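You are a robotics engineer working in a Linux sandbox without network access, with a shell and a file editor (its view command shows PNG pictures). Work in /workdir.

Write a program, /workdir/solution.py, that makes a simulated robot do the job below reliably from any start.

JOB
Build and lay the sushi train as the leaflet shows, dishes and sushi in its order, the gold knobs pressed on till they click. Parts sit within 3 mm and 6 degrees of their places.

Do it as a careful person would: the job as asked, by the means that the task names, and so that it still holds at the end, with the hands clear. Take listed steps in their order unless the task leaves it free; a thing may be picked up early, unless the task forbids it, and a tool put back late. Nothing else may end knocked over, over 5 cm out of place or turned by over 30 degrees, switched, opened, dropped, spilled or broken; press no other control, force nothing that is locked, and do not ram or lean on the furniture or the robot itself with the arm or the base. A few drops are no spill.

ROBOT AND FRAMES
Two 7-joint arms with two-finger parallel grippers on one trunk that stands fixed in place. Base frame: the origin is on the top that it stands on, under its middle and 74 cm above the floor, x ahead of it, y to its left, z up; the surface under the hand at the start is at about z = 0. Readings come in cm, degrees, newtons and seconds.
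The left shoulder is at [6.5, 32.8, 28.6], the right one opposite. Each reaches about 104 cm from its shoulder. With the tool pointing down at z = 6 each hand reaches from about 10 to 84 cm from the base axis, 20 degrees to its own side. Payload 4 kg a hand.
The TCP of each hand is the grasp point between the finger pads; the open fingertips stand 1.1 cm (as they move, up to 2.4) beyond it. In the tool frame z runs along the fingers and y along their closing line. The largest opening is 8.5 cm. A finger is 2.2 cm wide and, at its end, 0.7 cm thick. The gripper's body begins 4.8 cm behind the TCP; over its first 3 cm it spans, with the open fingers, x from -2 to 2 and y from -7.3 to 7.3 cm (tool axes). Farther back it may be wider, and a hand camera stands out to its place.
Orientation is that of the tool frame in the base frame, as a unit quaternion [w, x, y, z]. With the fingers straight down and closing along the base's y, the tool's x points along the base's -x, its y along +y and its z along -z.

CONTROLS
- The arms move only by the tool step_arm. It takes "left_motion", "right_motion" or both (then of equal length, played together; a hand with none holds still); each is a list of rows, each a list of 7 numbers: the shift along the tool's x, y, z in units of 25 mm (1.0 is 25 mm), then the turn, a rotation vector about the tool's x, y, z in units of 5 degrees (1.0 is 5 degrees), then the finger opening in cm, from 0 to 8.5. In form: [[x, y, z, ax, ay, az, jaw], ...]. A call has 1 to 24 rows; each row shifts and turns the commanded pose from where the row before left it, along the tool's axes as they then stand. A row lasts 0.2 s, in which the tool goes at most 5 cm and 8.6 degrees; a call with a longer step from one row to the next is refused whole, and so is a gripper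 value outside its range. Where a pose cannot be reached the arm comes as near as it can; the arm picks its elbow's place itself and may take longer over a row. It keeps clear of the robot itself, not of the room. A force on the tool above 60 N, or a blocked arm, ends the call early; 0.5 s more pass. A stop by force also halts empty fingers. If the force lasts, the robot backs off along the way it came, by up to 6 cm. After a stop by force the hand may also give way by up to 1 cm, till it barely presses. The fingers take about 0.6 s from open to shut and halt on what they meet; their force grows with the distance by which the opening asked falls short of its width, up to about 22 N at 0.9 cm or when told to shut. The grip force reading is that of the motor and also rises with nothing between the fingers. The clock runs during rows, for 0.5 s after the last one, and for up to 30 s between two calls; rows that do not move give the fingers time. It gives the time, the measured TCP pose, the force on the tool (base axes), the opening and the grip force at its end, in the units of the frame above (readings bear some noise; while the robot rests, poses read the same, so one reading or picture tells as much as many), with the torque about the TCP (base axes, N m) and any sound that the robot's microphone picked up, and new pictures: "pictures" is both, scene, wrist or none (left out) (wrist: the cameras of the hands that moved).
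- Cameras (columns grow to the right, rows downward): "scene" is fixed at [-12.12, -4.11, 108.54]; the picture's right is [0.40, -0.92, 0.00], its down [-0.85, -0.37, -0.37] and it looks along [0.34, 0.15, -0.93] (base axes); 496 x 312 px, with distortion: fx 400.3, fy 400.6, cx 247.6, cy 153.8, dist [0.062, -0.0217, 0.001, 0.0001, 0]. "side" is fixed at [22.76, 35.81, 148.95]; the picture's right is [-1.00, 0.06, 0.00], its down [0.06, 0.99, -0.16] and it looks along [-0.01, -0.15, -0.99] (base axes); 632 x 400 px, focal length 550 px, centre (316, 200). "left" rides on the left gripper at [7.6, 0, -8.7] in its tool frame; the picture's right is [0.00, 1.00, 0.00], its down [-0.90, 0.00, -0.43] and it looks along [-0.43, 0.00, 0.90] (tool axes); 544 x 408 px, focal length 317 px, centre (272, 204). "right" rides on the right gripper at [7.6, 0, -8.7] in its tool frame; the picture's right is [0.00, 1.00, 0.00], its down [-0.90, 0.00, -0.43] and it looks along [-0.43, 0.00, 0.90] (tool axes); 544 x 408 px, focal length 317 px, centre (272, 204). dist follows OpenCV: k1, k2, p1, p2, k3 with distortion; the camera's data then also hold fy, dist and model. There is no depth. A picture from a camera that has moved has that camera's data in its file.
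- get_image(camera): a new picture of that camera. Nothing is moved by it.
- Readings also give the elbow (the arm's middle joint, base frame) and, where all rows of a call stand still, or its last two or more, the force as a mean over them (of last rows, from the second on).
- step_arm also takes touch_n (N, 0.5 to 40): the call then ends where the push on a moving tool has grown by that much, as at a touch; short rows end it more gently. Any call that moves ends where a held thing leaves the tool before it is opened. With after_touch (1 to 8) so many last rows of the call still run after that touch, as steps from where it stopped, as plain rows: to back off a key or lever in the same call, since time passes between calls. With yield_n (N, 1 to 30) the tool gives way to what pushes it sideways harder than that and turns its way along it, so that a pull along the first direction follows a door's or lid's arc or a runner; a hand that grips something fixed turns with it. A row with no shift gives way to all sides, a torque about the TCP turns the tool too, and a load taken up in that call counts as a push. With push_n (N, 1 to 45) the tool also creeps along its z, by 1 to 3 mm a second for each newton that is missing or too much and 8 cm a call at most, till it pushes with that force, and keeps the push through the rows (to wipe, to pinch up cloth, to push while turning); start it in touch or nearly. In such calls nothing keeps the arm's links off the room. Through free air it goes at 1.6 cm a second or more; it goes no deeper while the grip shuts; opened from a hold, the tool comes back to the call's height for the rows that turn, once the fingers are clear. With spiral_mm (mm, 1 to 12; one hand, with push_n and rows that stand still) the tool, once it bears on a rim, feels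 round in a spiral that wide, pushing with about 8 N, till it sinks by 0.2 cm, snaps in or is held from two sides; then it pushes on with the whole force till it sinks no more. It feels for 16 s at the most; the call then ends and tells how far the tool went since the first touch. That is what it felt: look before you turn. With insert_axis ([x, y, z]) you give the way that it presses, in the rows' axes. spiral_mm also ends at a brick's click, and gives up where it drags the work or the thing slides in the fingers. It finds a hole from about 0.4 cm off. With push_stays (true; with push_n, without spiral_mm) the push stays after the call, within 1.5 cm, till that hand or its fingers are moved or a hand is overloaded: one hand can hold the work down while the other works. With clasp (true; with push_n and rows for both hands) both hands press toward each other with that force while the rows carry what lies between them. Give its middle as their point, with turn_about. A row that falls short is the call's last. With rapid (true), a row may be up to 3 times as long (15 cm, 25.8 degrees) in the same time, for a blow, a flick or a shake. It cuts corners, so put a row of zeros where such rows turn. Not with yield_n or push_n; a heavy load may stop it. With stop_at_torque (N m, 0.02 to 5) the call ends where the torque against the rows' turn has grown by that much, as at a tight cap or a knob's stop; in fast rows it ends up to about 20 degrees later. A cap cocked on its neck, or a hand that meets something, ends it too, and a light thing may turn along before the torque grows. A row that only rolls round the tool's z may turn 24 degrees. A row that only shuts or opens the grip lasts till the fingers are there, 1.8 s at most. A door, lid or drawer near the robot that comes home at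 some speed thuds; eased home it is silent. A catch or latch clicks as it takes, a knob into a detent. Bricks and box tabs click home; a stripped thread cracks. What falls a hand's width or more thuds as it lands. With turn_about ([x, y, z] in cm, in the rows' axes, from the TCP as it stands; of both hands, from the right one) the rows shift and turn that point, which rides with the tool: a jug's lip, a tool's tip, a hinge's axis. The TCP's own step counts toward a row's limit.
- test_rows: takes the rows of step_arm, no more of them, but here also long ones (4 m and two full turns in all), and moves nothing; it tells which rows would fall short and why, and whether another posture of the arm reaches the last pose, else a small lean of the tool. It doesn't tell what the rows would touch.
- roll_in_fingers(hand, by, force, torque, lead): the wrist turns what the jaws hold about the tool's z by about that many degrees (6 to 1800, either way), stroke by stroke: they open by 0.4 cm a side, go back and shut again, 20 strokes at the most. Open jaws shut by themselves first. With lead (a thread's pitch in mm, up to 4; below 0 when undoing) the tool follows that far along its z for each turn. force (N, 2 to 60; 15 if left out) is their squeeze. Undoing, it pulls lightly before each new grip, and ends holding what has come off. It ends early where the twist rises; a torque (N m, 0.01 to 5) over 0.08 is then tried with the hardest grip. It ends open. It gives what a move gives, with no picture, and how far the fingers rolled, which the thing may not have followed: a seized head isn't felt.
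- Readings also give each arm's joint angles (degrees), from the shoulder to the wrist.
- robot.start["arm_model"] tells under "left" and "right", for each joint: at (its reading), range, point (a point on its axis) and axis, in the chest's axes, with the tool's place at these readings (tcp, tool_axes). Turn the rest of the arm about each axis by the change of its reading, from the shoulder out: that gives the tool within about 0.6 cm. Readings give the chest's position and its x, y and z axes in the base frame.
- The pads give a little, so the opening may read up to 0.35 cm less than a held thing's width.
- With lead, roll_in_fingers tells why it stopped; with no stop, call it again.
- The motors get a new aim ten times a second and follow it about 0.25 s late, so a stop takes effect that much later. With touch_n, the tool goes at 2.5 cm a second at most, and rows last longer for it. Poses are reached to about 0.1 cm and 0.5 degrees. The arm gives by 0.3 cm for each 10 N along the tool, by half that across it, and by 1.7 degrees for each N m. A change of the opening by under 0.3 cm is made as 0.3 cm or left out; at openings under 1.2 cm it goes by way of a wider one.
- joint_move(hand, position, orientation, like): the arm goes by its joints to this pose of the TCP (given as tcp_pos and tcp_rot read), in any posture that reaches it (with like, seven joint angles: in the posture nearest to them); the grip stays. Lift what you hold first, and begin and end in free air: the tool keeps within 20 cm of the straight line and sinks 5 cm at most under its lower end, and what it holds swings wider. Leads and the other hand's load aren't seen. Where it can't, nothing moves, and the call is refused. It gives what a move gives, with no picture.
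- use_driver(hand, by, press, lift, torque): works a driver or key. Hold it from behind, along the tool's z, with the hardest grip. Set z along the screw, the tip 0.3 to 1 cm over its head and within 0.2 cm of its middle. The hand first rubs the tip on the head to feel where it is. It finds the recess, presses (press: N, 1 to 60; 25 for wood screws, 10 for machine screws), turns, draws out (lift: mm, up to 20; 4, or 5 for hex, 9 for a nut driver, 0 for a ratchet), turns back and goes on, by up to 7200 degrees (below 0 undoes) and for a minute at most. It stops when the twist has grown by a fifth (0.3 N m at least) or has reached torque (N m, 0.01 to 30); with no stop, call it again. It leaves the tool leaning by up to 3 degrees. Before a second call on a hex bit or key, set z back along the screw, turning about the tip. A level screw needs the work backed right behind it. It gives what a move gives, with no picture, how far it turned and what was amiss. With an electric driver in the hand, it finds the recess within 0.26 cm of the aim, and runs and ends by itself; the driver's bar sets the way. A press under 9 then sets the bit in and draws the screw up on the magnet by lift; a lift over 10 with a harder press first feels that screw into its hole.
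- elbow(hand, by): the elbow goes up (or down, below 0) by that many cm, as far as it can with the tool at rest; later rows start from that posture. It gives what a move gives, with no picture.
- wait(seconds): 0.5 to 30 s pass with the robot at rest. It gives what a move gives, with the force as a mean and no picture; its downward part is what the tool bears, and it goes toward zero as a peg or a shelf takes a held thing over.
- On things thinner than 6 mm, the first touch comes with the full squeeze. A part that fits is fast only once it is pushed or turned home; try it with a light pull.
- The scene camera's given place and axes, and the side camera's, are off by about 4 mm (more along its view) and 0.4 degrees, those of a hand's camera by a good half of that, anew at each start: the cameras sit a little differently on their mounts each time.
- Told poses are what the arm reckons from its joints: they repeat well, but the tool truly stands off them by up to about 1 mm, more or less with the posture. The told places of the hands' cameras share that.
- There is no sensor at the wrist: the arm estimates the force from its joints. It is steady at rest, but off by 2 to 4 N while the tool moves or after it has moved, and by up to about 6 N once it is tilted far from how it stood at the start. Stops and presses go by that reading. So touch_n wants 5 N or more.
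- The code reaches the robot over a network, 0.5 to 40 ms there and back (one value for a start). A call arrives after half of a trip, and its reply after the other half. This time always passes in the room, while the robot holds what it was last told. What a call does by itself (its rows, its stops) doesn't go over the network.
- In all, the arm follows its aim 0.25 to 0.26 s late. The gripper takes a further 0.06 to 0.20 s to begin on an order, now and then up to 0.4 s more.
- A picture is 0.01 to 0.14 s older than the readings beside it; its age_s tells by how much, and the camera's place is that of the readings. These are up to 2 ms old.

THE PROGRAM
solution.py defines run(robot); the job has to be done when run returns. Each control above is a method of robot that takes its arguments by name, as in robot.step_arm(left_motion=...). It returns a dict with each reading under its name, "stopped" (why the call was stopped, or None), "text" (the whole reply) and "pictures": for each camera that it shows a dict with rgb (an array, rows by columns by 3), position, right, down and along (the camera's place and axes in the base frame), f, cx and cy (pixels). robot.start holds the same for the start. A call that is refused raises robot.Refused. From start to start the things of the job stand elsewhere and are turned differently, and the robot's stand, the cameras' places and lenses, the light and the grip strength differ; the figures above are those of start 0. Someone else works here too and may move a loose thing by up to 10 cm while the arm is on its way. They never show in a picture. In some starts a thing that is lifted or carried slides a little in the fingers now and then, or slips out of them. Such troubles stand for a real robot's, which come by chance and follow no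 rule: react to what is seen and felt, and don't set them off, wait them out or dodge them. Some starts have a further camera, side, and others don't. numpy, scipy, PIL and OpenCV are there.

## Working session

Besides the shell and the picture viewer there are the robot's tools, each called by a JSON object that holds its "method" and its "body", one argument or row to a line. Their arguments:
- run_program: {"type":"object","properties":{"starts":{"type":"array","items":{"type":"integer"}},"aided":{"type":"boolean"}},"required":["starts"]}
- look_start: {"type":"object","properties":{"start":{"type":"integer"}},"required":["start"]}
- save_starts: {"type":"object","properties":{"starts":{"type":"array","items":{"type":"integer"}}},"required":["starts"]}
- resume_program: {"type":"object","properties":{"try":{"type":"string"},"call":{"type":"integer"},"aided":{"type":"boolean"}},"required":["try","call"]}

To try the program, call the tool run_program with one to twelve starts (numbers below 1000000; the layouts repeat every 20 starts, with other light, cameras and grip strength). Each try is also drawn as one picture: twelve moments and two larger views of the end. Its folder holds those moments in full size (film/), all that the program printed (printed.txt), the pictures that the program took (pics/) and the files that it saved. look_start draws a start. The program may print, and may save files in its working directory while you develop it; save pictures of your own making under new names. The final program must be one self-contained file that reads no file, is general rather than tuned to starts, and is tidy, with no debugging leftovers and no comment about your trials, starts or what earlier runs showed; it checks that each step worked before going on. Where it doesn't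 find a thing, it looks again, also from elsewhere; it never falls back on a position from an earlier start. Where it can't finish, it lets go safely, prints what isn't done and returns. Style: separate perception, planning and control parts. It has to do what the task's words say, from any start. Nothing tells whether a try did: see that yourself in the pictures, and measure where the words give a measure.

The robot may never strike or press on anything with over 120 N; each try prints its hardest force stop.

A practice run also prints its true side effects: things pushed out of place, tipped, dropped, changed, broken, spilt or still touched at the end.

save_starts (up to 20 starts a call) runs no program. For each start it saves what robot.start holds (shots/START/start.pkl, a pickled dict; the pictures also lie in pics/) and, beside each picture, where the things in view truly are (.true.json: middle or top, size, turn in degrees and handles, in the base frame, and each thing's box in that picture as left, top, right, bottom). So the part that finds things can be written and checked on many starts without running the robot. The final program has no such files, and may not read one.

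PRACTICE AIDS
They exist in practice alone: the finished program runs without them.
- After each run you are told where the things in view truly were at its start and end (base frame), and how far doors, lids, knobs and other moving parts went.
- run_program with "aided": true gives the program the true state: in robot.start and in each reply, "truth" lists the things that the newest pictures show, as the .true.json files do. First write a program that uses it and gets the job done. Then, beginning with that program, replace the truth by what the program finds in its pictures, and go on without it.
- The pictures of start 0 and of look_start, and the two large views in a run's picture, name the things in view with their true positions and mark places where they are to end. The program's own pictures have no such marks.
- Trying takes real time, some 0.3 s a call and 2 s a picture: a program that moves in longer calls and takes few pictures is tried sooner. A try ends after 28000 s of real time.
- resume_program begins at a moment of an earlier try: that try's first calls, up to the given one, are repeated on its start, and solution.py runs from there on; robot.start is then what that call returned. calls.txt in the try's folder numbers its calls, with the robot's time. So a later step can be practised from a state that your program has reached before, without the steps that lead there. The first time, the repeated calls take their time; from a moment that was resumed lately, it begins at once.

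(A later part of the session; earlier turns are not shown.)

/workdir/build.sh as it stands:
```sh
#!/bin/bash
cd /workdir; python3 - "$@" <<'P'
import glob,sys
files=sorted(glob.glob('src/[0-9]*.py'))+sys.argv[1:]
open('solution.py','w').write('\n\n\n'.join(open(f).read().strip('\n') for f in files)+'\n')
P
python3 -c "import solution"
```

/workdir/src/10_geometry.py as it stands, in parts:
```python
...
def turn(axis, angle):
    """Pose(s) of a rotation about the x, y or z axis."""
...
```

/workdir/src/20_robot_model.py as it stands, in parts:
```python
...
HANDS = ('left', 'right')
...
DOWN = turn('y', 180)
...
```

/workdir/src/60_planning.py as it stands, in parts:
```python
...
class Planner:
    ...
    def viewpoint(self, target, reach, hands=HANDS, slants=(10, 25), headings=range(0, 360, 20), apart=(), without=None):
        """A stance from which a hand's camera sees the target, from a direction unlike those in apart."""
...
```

```bash
cd /workdir && cat src/60_planning.py x/common.py x/e6.py
```

```text
# ======================================================================================
# Planning: postures, routes, viewpoints and grasps
# ======================================================================================

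SWIVELS = np.array([0, -15, 15, -30, 30, -48, 48])
LIMB_RADIUS = 5.0
HOVER, SPARES, RELEASE = 5.0, (1.6, 0.8), 0.7

Stance = namedtuple('Stance', 'hand tool joints')
Grasp = namedtuple('Grasp', 'hand hold width opening tool hover')
Grasp.__doc__ = """hold: the part's pose in the tool frame; hover: the stance straight above the tool."""


def crowding(gap, least, ample):
    """A cost that is zero for an ample gap, rises to one and is infinite below the least."""
    return np.where(gap < least, np.inf, np.clip((ample - gap) / (ample - least), 0, 1) ** 2)


def rod(start, end, radius):
    """A cylinder that holds the capsule between two points."""
    axis = unit(end - start)
    across = unit(np.cross(axis, EX if abs(axis[0]) < 0.9 else EY))
    pose = shift(*(start + end) / 2)
    pose[:3, :3] = np.stack([across, np.cross(axis, across), axis], 1)
    return Solid(pose, np.array([0, 0, np.linalg.norm(end - start) / 2 + radius]), radius)


def arm_solids(hand, joints):
    elbow, wrist, tool = forward_kinematics(hand, joints)
    return [rod(shoulder(hand), elbow, 5.5), rod(elbow, wrist, 5.5), rod(wrist, apply(tool, [0, 0, -12]), 5.0),
            box(tool @ shift(0, 0, -4), 2.2, 7.3, 6.5), box(tool @ shift(6, 0, -14), 4.6, 4.5, 6.5)]


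def other(hand):
    return HANDS[1 - HANDS.index(hand)]


def load_spheres(kind, hold):
    """Spheres, in the tool frame, that cover a held part."""
    rows = []
    for solid in placed(hold, kind.solids):
        half = solid.half + [solid.radius, solid.radius, 0]
        size = max(half.min(), 0.7)
        grids = [np.linspace(-1, 1, 2 * int(h / size) - 1) * (h - size) if h >= 2 * size else [0] for h in half]
        radius = np.linalg.norm(np.where(half >= 2 * size, np.minimum(half, size), half))
        rows += [(*centre, radius) for centre in apply(solid.pose, list(product(*grids)))]
    return np.array(rows)


class Planner:
    """Finds collision-free ways for either arm in the scene as it is believed to be."""

    def __init__(self, scene, arms):
        self.scene, self.arms = scene, arms

    def surroundings(self, hand):
        return self.scene.room() + TRUNK[:3] + arm_solids(other(hand), self.arms.joints(other(hand)))

    def limb_gap(self, hand, joints):
        elbow, wrist, _ = forward_kinematics(hand, joints)
        return clearance(self.surroundings(hand) + [TABLE], limb_centres(hand, elbow, wrist), LIMB_RADIUS)

    def postures(self, hand, tools):
        """Joint angles (n x k x 7) and a cost (n) for n straight moves through k tool poses each."""
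        joints = inverse_kinematics(hand, tools[:, None], SWIVELS[:, None])
        valid = (np.ptp(joints, axis=2) < 45).all(-1)
        cost = np.full(valid.shape, np.inf)
        if valid.any():
            spare = np.minimum(joints[valid] - JOINT_LOW, JOINT_HIGH - joints[valid]).min((1, 2))
            cost[valid] = 2 * crowding(self.limb_gap(hand, joints[valid]).min(1), 1.0, 5) + crowding(spare, 0, 12)
        cost += (SWIVELS / 50) ** 2
        return joints[np.arange(len(tools)), cost.argmin(1)], cost.min(1)

    def hand_cost(self, hand, tools, opening, things, least=0.15, ample=1.0):
        """Cost of the hand's nearness to anything at each tool pose."""
        spheres = hand_spheres(opening)
        centres, radii = apply(tools, spheres[:, :3]), spheres[:, 3]
        body = np.where(spheres[:, 2] < -4, 0.35, 0.0)
        return (crowding(clearance(things, centres, radii + body, ample), least, ample)
                + crowding(clearance(self.surroundings(hand), centres, radii + 3 * body, 2.0), 0.3, 2.0)
                + crowding(clearance(self.scene.ground(), centres, radii + body, 0.4), 0.08, 0.2))

    def effort(self, hand, joints):
        return np.abs(joints - self.arms.joints(hand)).max(-1) / 180

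    def stance(self, hand, tool):
        joints, cost = self.postures(hand, tool[None, None])
        return Stance(hand, tool, joints[0, 0]) if np.isfinite(cost[0]) else None

    def swing_gap(self, hand, start, end, spheres, solids):
        """Least gap at each sample of a move that is straight in the joints."""
        steps = np.linspace(0, 1, 3 + int(np.abs(end - start)[:6].max() / 1.2 + abs(end - start)[6] / 6))
        joints = start + steps[:, None] * (end - start)
        centres = apply(forward_kinematics(hand, joints)[2], spheres[:, :3])
        return np.minimum(clearance(solids, centres, spheres[:, 3], 2.0), self.limb_gap(hand, joints))

    def route(self, goal, spheres, without=None):
        """Stances to swing through, so that the spheres on the tool and the arm stay clear."""
        hand = goal.hand
        start = Stance(hand, self.arms.tool(hand), self.arms.joints(hand))
        solids = self.scene.things(without) + self.scene.ground() + self.surroundings(hand)
        ends = [self.swing_gap(hand, end.joints, end.joints, spheres, solids)[0] for end in (start, goal)]
        nodes = [start, goal]

        def clear(i, j):
            least = min([1.5] + [ends[k] - 0.15 for k in (i, j) if k < 2])
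            gaps = self.swing_gap(hand, nodes[i].joints, nodes[j].joints, spheres, solids)
            return gaps.min() >= least and np.median(gaps) >= min(least + 0.7, 1.5)

        if clear(0, 1):
            return [goal]
        nodes += self.waypoints(start, goal)
        joints = np.array([node.joints for node in nodes])
        places = np.array([origin(node.tool) for node in nodes])
        lengths = (np.abs(joints[:, None] - joints).max(-1) + 25
                   + np.linalg.norm(places[:, None] - places, axis=-1))
        lengths[0, 1] = lengths[1, 0] = np.inf
        checked = set()
        for _ in range(150):
            path = shortest_path(lengths)
            if not path:
                break
            blocked = next((edge for edge in zip(path, path[1:]) if edge not in checked and not clear(*edge)), None)
            if blocked is None:
                return [nodes[k] for k in path[1:]]
            checked.update(zip(path, path[1:path.index(blocked[1])]))
            lengths[blocked] = lengths[blocked[::-1]] = np.inf
        raise Setback(f'no clear route for the {hand} hand')

    def waypoints(self, start, goal):
        """Free stances above both ends of a move and between them."""
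        hand, tools = goal.hand, []
        middle = (origin(start.tool) + origin(goal.tool)) / 2
        for end in (start.tool, goal.tool):
            level = turn('z', heading_of(end[:3, 1]) - 90) @ DOWN
            for height in (17, 21.5, 26, 30):
                if height > end[2, 3] + 1:
                    tools.append(moved_to(end, [*end[:2, 3], height]))
            tools += [raised(end, 4), raised(end, -5), raised(end, -11)]
            for x, y in (middle[:2], end[:2, 3] - [7, 0], (self.scene.board[0, 3] - 8, middle[1])):
                tools += [moved_to(level, [x, y, height]) for height in (20, 24, 28)]
        tools = np.array(tools)
        joints, cost = self.postures(hand, tools[:, None])
        cost += self.hand_cost(hand, tools, 4.0, self.scene.things(), 1.5, 2.0)
        return [Stance(hand, tool, q[0]) for tool, q, c in zip(tools, joints, cost) if np.isfinite(c)]

    def viewpoint(self, target, reach, hands=HANDS, slants=(10, 25), headings=range(0, 360, 20), apart=(), without=None):
        """A stance from which a hand's camera sees the target, from a direction unlike those in apart."""
        heading, slant, stretch = np.array(list(product(headings, slants, (1, 1.2, 1.45)))).T
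        tools = turn('z', heading) @ turn('y', 25.5 - slant) @ DOWN
        cameras = tools @ CAMERA_MOUNT
        sight = unit(cameras[:, :3, 2] - 0.05 * cameras[:, :3, 1])
        tools = moved_to(tools, target - (reach * stretch)[:, None] * sight - origin(cameras))
        rays = target - sight[:, None] * np.linspace(2.2, 15, 20)[:, None]
        common = 3 * (stretch - 1) + 4 * np.clip(1.2 - clearance(self.scene.things(without), rays, 0, 1.2), 0, 1.5)
        for direction in apart:
            common += 16 * np.clip(sight @ unit(direction) - 0.75, 0, 1)
        options = []
        for hand in hands:
            joints, cost = self.postures(hand, tools[:, None])
            fit = np.isfinite(cost)
            if fit.any():
                cost = (cost + common + self.effort(hand, joints[:, 0]))[fit] + self.hand_cost(
                    hand, tools[fit], self.arms.jaw[hand], self.scene.things(), 1.5, 3.0)
                cost += 0.03 * max(0, -SIDE[hand] * (target[1] - self.scene.board[1, 3]))
                options.append((cost.min(), Stance(hand, tools[fit][cost.argmin()], joints[fit][cost.argmin(), 0])))
        return cheapest(options, 'no place to look from')

    def rate(self, hand, tools, width, spare, rise, things, own):
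        """Cost and hover joints of coming straight down to each tool pose with the jaws round a part."""
        cost = np.where(-tools[:, 2, 2] > 0.45, 0.0, np.inf)
        cost += np.where(np.abs(tools[:, 2, 1]) < 0.3, 8 * tools[:, 2, 1] ** 2, np.inf)
        joints = np.zeros((len(tools), 7))
        fit = np.isfinite(cost)
        if fit.any():
            found, cost_there = self.postures(hand, np.stack([raised(tools[fit], rise), tools[fit]], 1))
            joints[fit], cost[fit] = found[:, 0], cost[fit] + cost_there
        for height, opening, solids in ((0, width, things), (0, width + spare, things),
                                        (rise / 3, width + spare, things), (rise, width + spare, things + own)):
            fit = np.isfinite(cost)
            if fit.any():
                cost[fit] += self.hand_cost(hand, raised(tools[fit], height), opening, solids)
        return cost + 2 * (1 + tools[:, 2, 2]), joints

    def grasp(self, part, goals, goal_costs=0.0, hands=HANDS, effort=1.0):
        """The best grasp of a part with which it can be set down in one of the goal poses."""
        things, kind = self.scene.things(part), part.kind
        poses = [part.pose, part.pose @ turn('y', 180)] if kind.flips and tilt_of(part.pose) > 45 else [part.pose]
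        best, chosen = np.inf, None
        for price, grip, holds in grip_styles(kind):
            for hand, pose in product(hands, poses):
                if price >= best:
                    return chosen
                tools = pose @ inverse(holds)
                picks = [self.rate(hand, tools, grip.width, spare, HOVER, things, part.solids()) for spare in SPARES]
                costs = np.array([cost + effort * self.effort(hand, joints) + 0.7 * k
                                  for k, (cost, joints) in enumerate(picks)])
                for k in np.argsort(costs.min(0))[:4 if kind.period else 1]:
                    spare = costs[:, k].argmin()
                    cost = price + costs[spare, k]
                    if cost < best:
                        cost += (self.rate(hand, goals @ inverse(holds[k]), grip.width, RELEASE, 3, things, [])[0]
                                 + goal_costs).min()
                    if cost < best:
                        hover = Stance(hand, raised(tools[k], HOVER), picks[spare][1][k])
                        best, chosen = cost, Grasp(hand, inverse(tools[k]) @ pose, grip.width,
                                                   grip.width + SPARES[spare], tools[k], hover)
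        if chosen is None:
            raise Setback(f'no way to grasp the {part.name}')
        return chosen

    def delivery(self, part, grasp, goals, rise, goal_costs=0.0):
        """The goal pose that suits a held part best, and the stance that holds the part above it."""
        tools = goals @ inverse(grasp.hold)
        cost, joints = self.rate(grasp.hand, tools, grasp.width, RELEASE, rise, self.scene.things(part), [])
        cost = cost + goal_costs + self.effort(grasp.hand, joints)
        return cheapest([(c, (goal, Stance(grasp.hand, raised(tool, rise), q)))
                         for c, goal, tool, q in zip(cost, goals, tools, joints)],
                        f'no way to set the {part.name} down')


def cheapest(options, complaint):
    options = [option for option in options if np.isfinite(option[0])]
    if not options:
        raise Setback(complaint)
    return min(options, key=lambda option: option[0])[1]


def shortest_path(lengths):
    """Nodes of the shortest way from node 0 to node 1, or None."""
    best, before = np.full(len(lengths), np.inf), {}
    best[0], waiting = 0, set(range(len(lengths)))
    while 1 in waiting:
        node = min(waiting, key=lambda k: best[k])
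        if np.isinf(best[node]):
            return None
        waiting.remove(node)
        for k in np.flatnonzero(best[node] + lengths[node] < best):
            best[k], before[k] = best[node] + lengths[node, k], node
    path = [1]
    while path[0]:
        path.insert(0, int(before[path[0]]))
    return path


def grip_styles(kind):
    """The ways to hold a part, best first: a price, the grip and the part's poses in the tool frame."""
    styles = []
    for grip in kind.grips:
        for pitch, offset, (rank, depth) in product(grip.pitches, (0, -0.5, 0.5), enumerate(grip.depths)):
            tools = (shift(*grip.point) @ turn('z', np.array(grip.azimuths)) @ turn('y', pitch) @ DOWN
                     @ shift(offset, 0, depth - fingertip(grip.width)))
            styles.append((abs(pitch) / 25 + 2.4 * abs(offset) + 0.8 * rank, grip, inverse(tools)))
    return sorted(styles, key=lambda style: style[0])
import json, pickle, time
np.set_printoptions(precision=2, suppress=True, linewidth=200)
KINDS = {'flask': FLASK, 'post': POST, 'sleeve': SLEEVE, 'sign': SIGN, 'dish': DISH, 'roll': ROLL, 'nigiri': NIGIRI}
LOG = []


class Dev:
    def __init__(s, robot, site, truth):
        s.arms = Arms(robot); s.scene = Scene(); s.plan = Planner(s.scene, s.arms)
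        s.scene.board = s.scene.base = shift(*site, 0)
        s.scene.leaflet = s.scene.board @ shift(17.5, 0, 0)
        s.mount = {h: CAMERA_MOUNT for h in HANDS}
        for t in truth:
            k = KINDS[t['name'].split()[-1]]
            s.scene.parts.append(Part(t['name'], k, shift(*t['centre']) @ turn('z', t['yaw'])))

    def part(s, name, k=0):
        return [p for p in s.scene.parts if name in p.name][k]

    def look(s, hand, tag, move=True):
        if move:
            s.arms.pause(hand, pictures='wrist')
        r = s.arms.reply; p = dict(r['pictures'][hand])
        v = View(p, hand, r[hand + '_tcp_pos'], r[hand + '_grip_width'], s.mount[hand])
        p['png'] = cv2.imencode('.png', p.pop('rgb'))[1].tobytes()
        p.update(tag=tag, hand=hand, tcp=np.array(r[hand + '_tcp_pos']), width=r[hand + '_grip_width'], truth=r.get('truth'),
                 joints=r[hand + '_joint angles'], tools={h: s.arms.tool(h) for h in HANDS})
        LOG.append(p); pickle.dump(LOG, open('log.pkl', 'wb'))
        return v

    def go(s, stance, part=None, hold=None):
        sp = hand_spheres(s.arms.width(stance.hand))
        if hold is not None:
            sp = np.vstack([sp, load_spheres(part.kind, hold)])
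        for st in s.plan.route(stance, sp, part if hold is not None else None):
            s.arms.swing(st)

    def park(s, hand):
        s.go(s.plan.stance(hand, s.scene.board @ shift(-3, 47 * SIDE[hand], 22) @ turn('z', 180) @ DOWN))

    def say(s, hand, tag):
        r = s.arms.reply
        print(tag, r[hand + '_tcp_pos'], 'F', r[hand + '_contact_force'], 'w', r[hand + '_grip_width'], str(r['stopped'])[:60], 't', r['clock'])

    def aim(s, hand, target, dist, heading, slant):
        R = turn('z', heading) @ turn('y', 25.5 - slant) @ DOWN; C = R @ CAMERA_MOUNT
        st = s.plan.stance(hand, moved_to(R, np.array(target) - dist * C[:3, 2] - origin(C)))
        if st is None:
            print('no stance', hand, target, heading, slant); return False
        try:
            s.go(st)
        except Setback as e:
            print(e); return False
        return True

    def touch(s, hand, x, y, z0, z1, tag):
        T = s.arms.tool(hand)
        s.arms.glide(hand, moved_to(T, [x, y, max(z0, T[2, 3])])); s.arms.glide(hand, moved_to(T, [x, y, z0]))
        s.arms.glide(hand, moved_to(T, [x, y, z1]), 0.15, touch_n=6)
        s.say(hand, tag); print('   tip z', s.arms.tool(hand)[2, 3] - fingertip(s.arms.width(hand)))
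        s.arms.glide(hand, T)

    def around(s, goal, kind):
        return goal @ turn('z', np.arange(0, 360, kind.period or 15))

    def pick(s, p, goal, hands=HANDS):
        a = s.arms; goals = s.around(goal, p.kind)
        g = s.plan.grasp(p, goals, hands=hands); h = g.hand
        a.set_jaw(h, g.opening); s.go(g.hover); s.look(h, 'hover ' + p.name)
        a.glide(h, g.tool, 1.0, touch_n=8); a.set_jaw(h, 0); s.say(h, 'grip ' + p.name)
        a.glide(h, raised(g.tool, 5), 1.5)
        return g

    def carry(s, p, g, goal, rise):
        G, st = s.plan.delivery(p, g, s.around(goal, p.kind), rise)
        s.go(st, p, g.hold); s.look(g.hand, 'above ' + p.name)
        return G @ inverse(g.hold), G

    def release(s, p, g, G, up=6):
        a = s.arms; h = g.hand
        a.set_jaw(h, g.width + RELEASE); p.pose = G
        a.glide(h, raised(a.tool(h), up), pictures='wrist'); s.look(h, 'placed ' + p.name, False)
        for t in a.reply.get('truth') or []:
            if p.name in t['name']: print('   truth', t['centre'], t['tilt'], t['yaw'], t['foot_top_z'], 'goal', origin(G))
SURVEY = (('left', -12, 33), ('left', 10, 33), ('left', -13, 4), ('left', 13, 9), ('right', 13, -9), ('right', 10, -33), ('right', -12, -30))


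def run(robot):
    truth = robot.start['truth']
    n = [k for k in range(20) if any(np.allclose(json.load(open(f'/workdir/shots/{k}/pics/000_scene.true.json'))['things'][0]['centre'], t['centre'], atol=.11) and 'flask' in t['name'] for t in truth)][0]
    truth = json.load(open(f'/workdir/shots/{n}/pics/000_scene.true.json'))['things']
    P = sorted(t['centre'] for t in truth if t['name'] == 'sign post')
    d = Dev(robot, (P[0][0] - 3, P[0][1] - 28.3), truth); a = d.arms; sc = d.scene
    for p, t in zip(sc.parts, truth):
        if t['tilt'] > 45 and p.kind is SIGN: p.pose = p.pose @ turn('x', 90)
    for g in HANDS:
        d.mount[g] = calibrate_camera([d.look(g, 'start', False)])
    for g in HANDS:
        T = a.tool(g)
        if T[2, 3] > 24: a.glide(g, moved_to(T, [*T[:2, 3], 24]), 4)
    d.park('right')
    rng = np.random.default_rng(n)
    for h in HANDS:
        for g, x, y in SURVEY:
            if g == h:
                try:
                    d.go(d.plan.viewpoint(apply(sc.board, [x, y, 1.7]), 29, (h,), (0, 10, 20), (160, 180, 200))); d.look(h, 'survey')
                except Setback as e: print(x, y, e)
        a.set_jaw(h, 4)
        mine = [(p, t) for p, t in zip(sc.parts, truth) if (p.pose[1, 3] > sc.board[1, 3]) == (h == 'left')]
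        hard = [m for m in mine if m[1]['tilt'] > 3 or m[0].kind is SIGN]
        easy = [m for m in mine if not any(m[0] is k[0] for k in hard)]
        for p, t in sorted(hard + [easy[k] for k in rng.permutation(len(easy))[:(2 if h == 'left' else 4)]], key=lambda m: m[0].pose[1, 3] * SIDE[h]):
            try:
                c = origin(p.pose); d.go(d.plan.viewpoint(c, 17 + 4 * (p.kind in (SIGN, POST)), (h,), (25,), without=p)); v = d.look(h, p.name)
                if t['tilt'] > 3:
                    d.go(d.plan.viewpoint(c, 17 + 4 * (p.kind is SIGN), (h,), (20, 40), apart=[c - origin(v.camera)], without=p)); d.look(h, p.name)
            except Setback as e: print(p.name, e)
        if h == 'left': d.park(h)
```

```bash
cd /workdir && cat mock.py dev.py t1.py t2.py mont.py; python3 -c "
import json
d=json.load(open('shots/3/pics/000_scene.true.json'))
for t in d['things']: print(t)
"
```

```text
"""Kinematic mock of the robot: catches code errors before a real try."""
from dev import *
import solution as S, os, copy
from scipy.spatial.transform import Rotation as Rot
class Mock:
    class Refused(Exception): pass
    def __init__(s,n):
        s.start=start(n); s.start['truth']=truth(n); s.r={k:v for k,v in s.start.items()}; s.calls=0; s.pics=0
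        a=S.Arms(s); s.T={h:a.tool(h) for h in S.HANDS}
    def out(s,pics=()):
        s.calls+=1; r=dict(s.r); r['stopped']=None; r['text']=''; r['pictures']={}
        for h in S.HANDS:
            x,y,z,w=Rot.from_matrix(s.T[h][:3,:3]).as_quat(); r[h+'_tcp_pos']=s.T[h][:3,3].round(2).tolist(); r[h+'_tcp_rot']=[w,x,y,z]
        for h in pics:
            C=s.T[h]@S.CAMERA_MOUNT; s.pics+=1; r['pictures'][h]=dict(s.start['pictures'][h],position=C[:3,3],right=C[:3,0],down=C[:3,1],along=C[:3,2])
        return r
    def step_arm(s,left_motion=None,right_motion=None,pictures=None,**kw):
        hs=[]
        for h,m in (('left',left_motion),('right',right_motion)):
            if m is None: continue
            hs.append(h); assert 1<=len(m)<=24
            for row in m:
                assert np.linalg.norm(row[:3])<=2.001 and np.linalg.norm(row[3:6])<=8.6/5 and 0<=row[6]<=8.5,row
                s.T[h]=s.T[h]@S.shift(*np.array(row[:3])*2.5)@S.spin(np.array(row[3:6])*5); s.r[h+'_grip_width']=row[6]
            q=S.inverse_kinematics(h,s.T[h],np.arange(-60,61,3.)); d=np.nan_to_num(np.linalg.norm(q-s.r[h+'_joint angles'],axis=1),nan=1e9)
            if d.min()<1e8: s.r[h+'_joint angles']=q[d.argmin()].tolist()
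            else: print('MOCK: no ik',h,s.T[h][:3,3])
            s.r['clock']+=.2*len(m)+.5
        return s.out(hs if pictures else ())
    def joint_move(s,hand,position,orientation,like):
        w,x,y,z=orientation; s.T[hand]=S.shift(*position)@S.spin(Rot.from_quat([x,y,z,w]).as_rotvec(degrees=True))
        s.r['clock']+=1+np.abs(np.array(like)-s.r[hand+'_joint angles']).max()/25; s.r[hand+'_joint angles']=like; return s.out()
    def wait(s,seconds): s.r['clock']+=seconds; return s.out()
if __name__=='__main__':
    import sys,time
    m=Mock(int(sys.argv[1])); os.makedirs('/tmp/mock',exist_ok=True); os.chdir('/tmp/mock'); t=time.time(); S.run(m); print('calls',m.calls,'pics',m.pics,'clock',m.r['clock'],'cpu',time.time()-t)
import pickle,json,glob,numpy as np,cv2
from mont import mont
np.set_printoptions(precision=3,suppress=True,linewidth=200)
def start(s): return pickle.load(open(f'/workdir/shots/{s}/start.pkl','rb'))
def truth(s): return json.load(open(f'/workdir/shots/{s%20}/pics/000_scene.true.json'))['things']
def shift(s):
    P=sorted(t['centre'] for t in truth(s) if t['name']=='sign post'); return np.array([P[0][0]-36.8,P[0][1]-24.3,0])
def proj(p,X):
    X=np.atleast_2d(X)-p['position']; z=X@p['along']; x=X@p['right']/z; y=X@p['down']/z
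    if p.get('dist') is not None:
        k=p['dist']; r=x*x+y*y; g=1+k[0]*r+k[1]*r*r; x=x*g;y=y*g
    return np.stack([p['f']*x+p['cx'],p['f']*y+p['cy']],1)
def dec(p): return cv2.imdecode(np.frombuffer(p['png'],np.uint8),1)
def ortho(p,z,c,sz,k,im=None):
    xs=c[0]+sz[0]/2-(np.arange(int(sz[0]*k))+.5)/k; ys=c[1]+sz[1]/2-(np.arange(int(sz[1]*k))+.5)/k
    X=np.stack([*np.meshgrid(xs,ys,indexing='ij'),np.full((len(xs),len(ys)),z)],-1)
    q=proj(p,X.reshape(-1,3)).reshape(len(xs),len(ys),2).astype(np.float32)-.5
    return cv2.remap(dec(p)[:,:,::-1] if im is None else im,q[...,0],q[...,1],cv2.INTER_CUBIC)
from dev import *
import solution as S, time
def mkview(p,mount=S.CAMERA_MOUNT): return S.View(dict(p,rgb=dec(p)),p['hand'],p['tcp'],p['width'],mount)
if __name__=='__main__':
  o=[]
  for s in (0,3,13):
    L=pickle.load(open(f'runs/004_start{s}/log.pkl','rb'))
    M={}
    for h in S.HANDS:
        t=time.time(); M[h]=S.calibrate_camera([mkview(p) for p in L if p['hand']==h]); 
        print(s,h,S.origin(M[h]),S.rotation_between(S.CAMERA_MOUNT,M[h]),time.time()-t)
        m=S.calibrate_camera([mkview(p) for p in L if p['hand']==h and p['tag']!='finger']); print('   open only',S.origin(m),S.rotation_between(S.CAMERA_MOUNT,m))
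    c=np.array([33.8,-4,0])+shift(s)
    for i in (1,6,7):
        v=mkview(L[i],M[L[i]['hand']]); P,n=S.fit_outline([(v,S.belt_outline(),v.fingers())],S.shift(*c),[.3,.3,.1,.2,.2,1.5],(4,4,3,2,2))
        print('  base',v.hand,S.origin(P)-c,S.rotation_between(np.eye(4),P),n)
    if s==0:
      print(L[1]['along'].tolist())
      for p in L[-3:]:
        v=mkview(p,M[p['hand']]); im=dec(p)[:,:,::-1].copy(); im=(255*(im/255)**.6).astype(np.uint8); cs,_=cv2.findContours(v.fingers(0).astype(np.uint8),0,1); cv2.drawContours(im,cs,-1,(255,0,0),1); o.append(im)
  mont(o,3,1.1)
from mock import *
from t1 import mkview
import os,io
R=np.array([np.array(t['centre'][:2])-shift(s)[:2]-[33.8,-4] for s in range(20) for t in truth(s)]); print(R.min(0),R.max(0))
os.chdir('/tmp/mock'); ims=[]
for n in (2,3,4,6,9,14,17,18):
    S.LOG.clear(); m=Mock(n); S.run(m); print(n,m.calls,m.pics,round(m.r['clock']))
    o=np.array([33.8,-4,0])+shift(n); X=np.stack([*np.meshgrid(np.arange(30,-35,-.5),np.arange(60,-60,-.5),indexing='ij'),np.full((130,240),2.)],-1)+o; cov=0
    for p in S.LOG:
        if p['tag']!='survey': continue
        v=mkview(p); hid=v.fingers()|v.silhouettes(S.placed(S.shift(*o),S.BASE_SOLIDS)); cov=cov+S.sample((~hid).astype(np.float32),v.project(X))
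    im=np.stack([np.clip(cov*60,0,255)]*3,-1).astype(np.uint8)
    for r in R: im[int((30-r[0])*2),int((60-r[1])*2)]=(0,0,255)
    ims.append(im)
mont(ims,4,2,'/workdir/v/m.png')
import cv2, numpy as np, sys
def mont(files, cols, scale=1.0, out='v/m.png', crop=None):
    ims=[]
    for f in files:
        im=cv2.imread(f) if isinstance(f,str) else f
        if im is None: continue
        if crop: im=im[crop[1]:crop[3],crop[0]:crop[2]]
        im=cv2.resize(im,None,fx=scale,fy=scale,interpolation=cv2.INTER_CUBIC if scale>1 else cv2.INTER_AREA)
        ims.append(im)
    h=max(i.shape[0] for i in ims); w=max(i.shape[1] for i in ims)
    rows=(len(ims)+cols-1)//cols
    M=np.zeros((rows*h,cols*w,3),np.uint8)
    for k,i in enumerate(ims):
        M[k//cols*h:k//cols*h+i.shape[0],k%cols*w:k%cols*w+i.shape[1]]=i
    cv2.imwrite(out,M)
if __name__=='__main__':
    mont(sys.argv[4:],int(sys.argv[2]),float(sys.argv[3]),sys.argv[1])
{'name': 'mini soy flask', 'centre': [16.3, 22.4, 1.0], 'size': [2.0, 2.0, 3.6], 'yaw': 91.0, 'tilt': 90, 'foot_top_z': [-0.2, 2.2], 'box': [150, 188, 157, 202]}
{'name': 'sign post', 'centre': [36.8, 30.5, 7.1], 'size': [1.0, 1.0, 10.8], 'yaw': -90.0, 'tilt': 0, 'foot_top_z': [1.7, 12.5], 'box': [114, 109, 128, 126]}
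{'name': 'red post sleeve', 'centre': [31.1, 36.1, 1.5], 'size': [1.8, 1.7, 3.0], 'yaw': 169.0, 'tilt': 0, 'foot_top_z': [0.0, 3.0], 'box': [102, 141, 111, 151]}
{'name': 'sign post', 'centre': [36.8, 24.3, 7.1], 'size': [1.0, 1.0, 10.8], 'yaw': -90.0, 'tilt': 0, 'foot_top_z': [1.7, 12.5], 'box': [138, 109, 150, 126]}
{'name': 'red post sleeve', 'centre': [36.2, 38.7, 0.9], 'size': [1.8, 1.7, 3.0], 'yaw': 171.0, 'tilt': 90, 'foot_top_z': [-0.3, 2.0], 'box': [93, 126, 107, 134]}
{'name': 'slip-on sushi sign', 'centre': [48.3, 24.3, 4.0], 'size': [17.2, 1.6, 4.6], 'yaw': -153.0, 'tilt': 0, 'foot_top_z': [1.7, 6.3], 'box': [133, 61, 165, 113]}
{'name': 'red footed dish', 'centre': [45.7, -39.5, 2.4], 'size': [3.6, 3.6, 1.3], 'yaw': -102.0, 'tilt': 0, 'foot_top_z': [1.7, 3.0], 'box': [358, 84, 372, 96]}
{'name': 'egg nigiri', 'centre': [44.3, -32.1, 2.5], 'size': [2.3, 1.3, 1.6], 'yaw': -15.0, 'tilt': 0, 'foot_top_z': [1.7, 3.3], 'box': [338, 90, 344, 100]}
{'name': 'blue footed dish', 'centre': [20.9, -36.9, 2.4], 'size': [3.6, 3.6, 1.3], 'yaw': 156.0, 'tilt': 0, 'foot_top_z': [1.7, 3.0], 'box': [361, 164, 375, 177]}
{'name': 'carrot nigiri', 'centre': [49.8, -11.0, 0.6], 'size': [2.3, 1.3, 1.6], 'yaw': 91.0, 'tilt': 90, 'foot_top_z': [0.0, 1.3], 'box': [264, 80, 272, 85]}
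{'name': 'white footed dish', 'centre': [32.8, -24.5, 2.4], 'size': [3.6, 3.6, 1.3], 'yaw': -90.0, 'tilt': 0, 'foot_top_z': [1.7, 3.0], 'box': [312, 126, 325, 138]}
{'name': 'seaweed roll', 'centre': [50.7, -31.7, 0.9], 'size': [1.8, 1.8, 1.5], 'yaw': -92.0, 'tilt': 90, 'foot_top_z': [-0.4, 2.1], 'box': [332, 75, 339, 83]}
{'name': 'green footed dish', 'centre': [22.1, -19.4, 2.4], 'size': [3.6, 3.6, 1.3], 'yaw': 179.0, 'tilt': 0, 'foot_top_z': [1.7, 3.0], 'box': [297, 162, 310, 175]}
{'name': 'beetroot nigiri', 'centre': [44.3, -18.1, 2.5], 'size': [2.3, 1.3, 1.6], 'yaw': -68.0, 'tilt': 0, 'foot_top_z': [1.7, 3.3], 'box': [289, 93, 298, 101]}
{'name': 'black footed dish', 'centre': [19.3, -42.8, 2.4], 'size': [3.6, 3.6, 1.3], 'yaw': 100.0, 'tilt': 0, 'foot_top_z': [1.7, 3.0], 'box': [383, 169, 397, 182]}
{'name': 'cucumber nigiri', 'centre': [42.7, -29.0, 2.5], 'size': [2.3, 1.3, 1.6], 'yaw': 8.0, 'tilt': 0, 'foot_top_z': [1.7, 3.3], 'box': [327, 96, 334, 105]}
```

View /workdir/v/m.png

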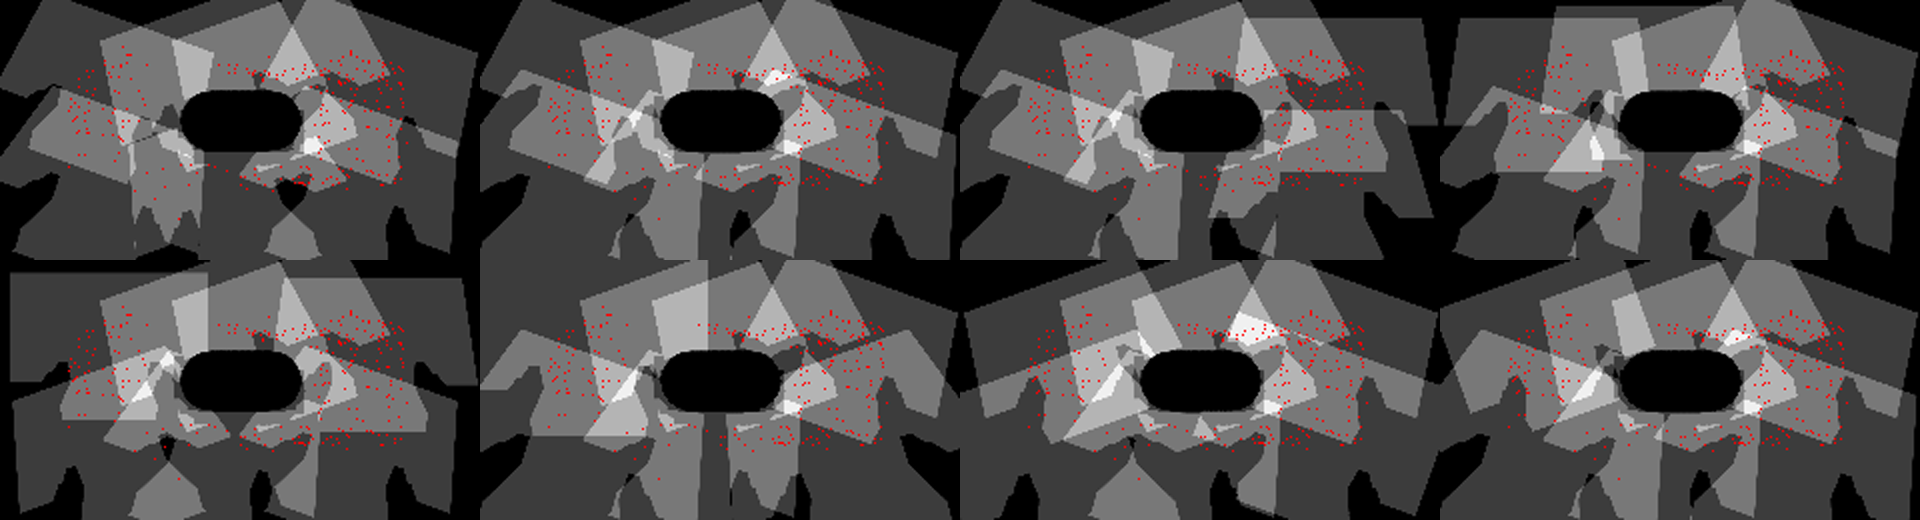

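```bash
cd /workdir && python3 - <<'P'
import re
s=open('src/60_planning.py').read()
old=s[s.index("    def viewpoint("):s.index("        tools = turn('z', heading) @ turn('y', 25.5 - slant) @ DOWN")]
new='''    def viewpoint(self, target, reach, hands=HANDS, best_slant=20, headings=range(0, 360, 20), apart=(), without=None):
        """A stance from which a hand's camera sees the target, from a direction unlike those in apart."""
        heading, slant, stretch = np.array(list(product(headings, (-15, 0, 10, 20, 30, 42, 55), (1, 1.2, 1.45)))).T
'''
s=s.replace(old,new)
s=s.replace("        for direction in apart:\n","        common += ((slant - best_slant) / 22) ** 2\n        for direction in apart:\n")
open('src/60_planning.py','w').write(s)
s=open('x/e6.py').read()
s=s.replace("29, (h,), (0, 10, 20), (160, 180, 200)","29, (h,), 8, (160, 180, 200)").replace("(h,), (25,), without=p","(h,), 25, without=p").replace("(h,), (20, 40), apart","(h,), 35, apart")
open('x/e6.py','w').write(s)
P
./build.sh x/common.py x/e6.py && python3 t2.py
```

```text
[-24.7 -41.5] [18.1 42.8]
2 50 21 88
3 53 22 100
4 50 19 96
6 38 16 65
9 41 16 86
14 42 18 78
17 56 22 119
18 57 24 107
```

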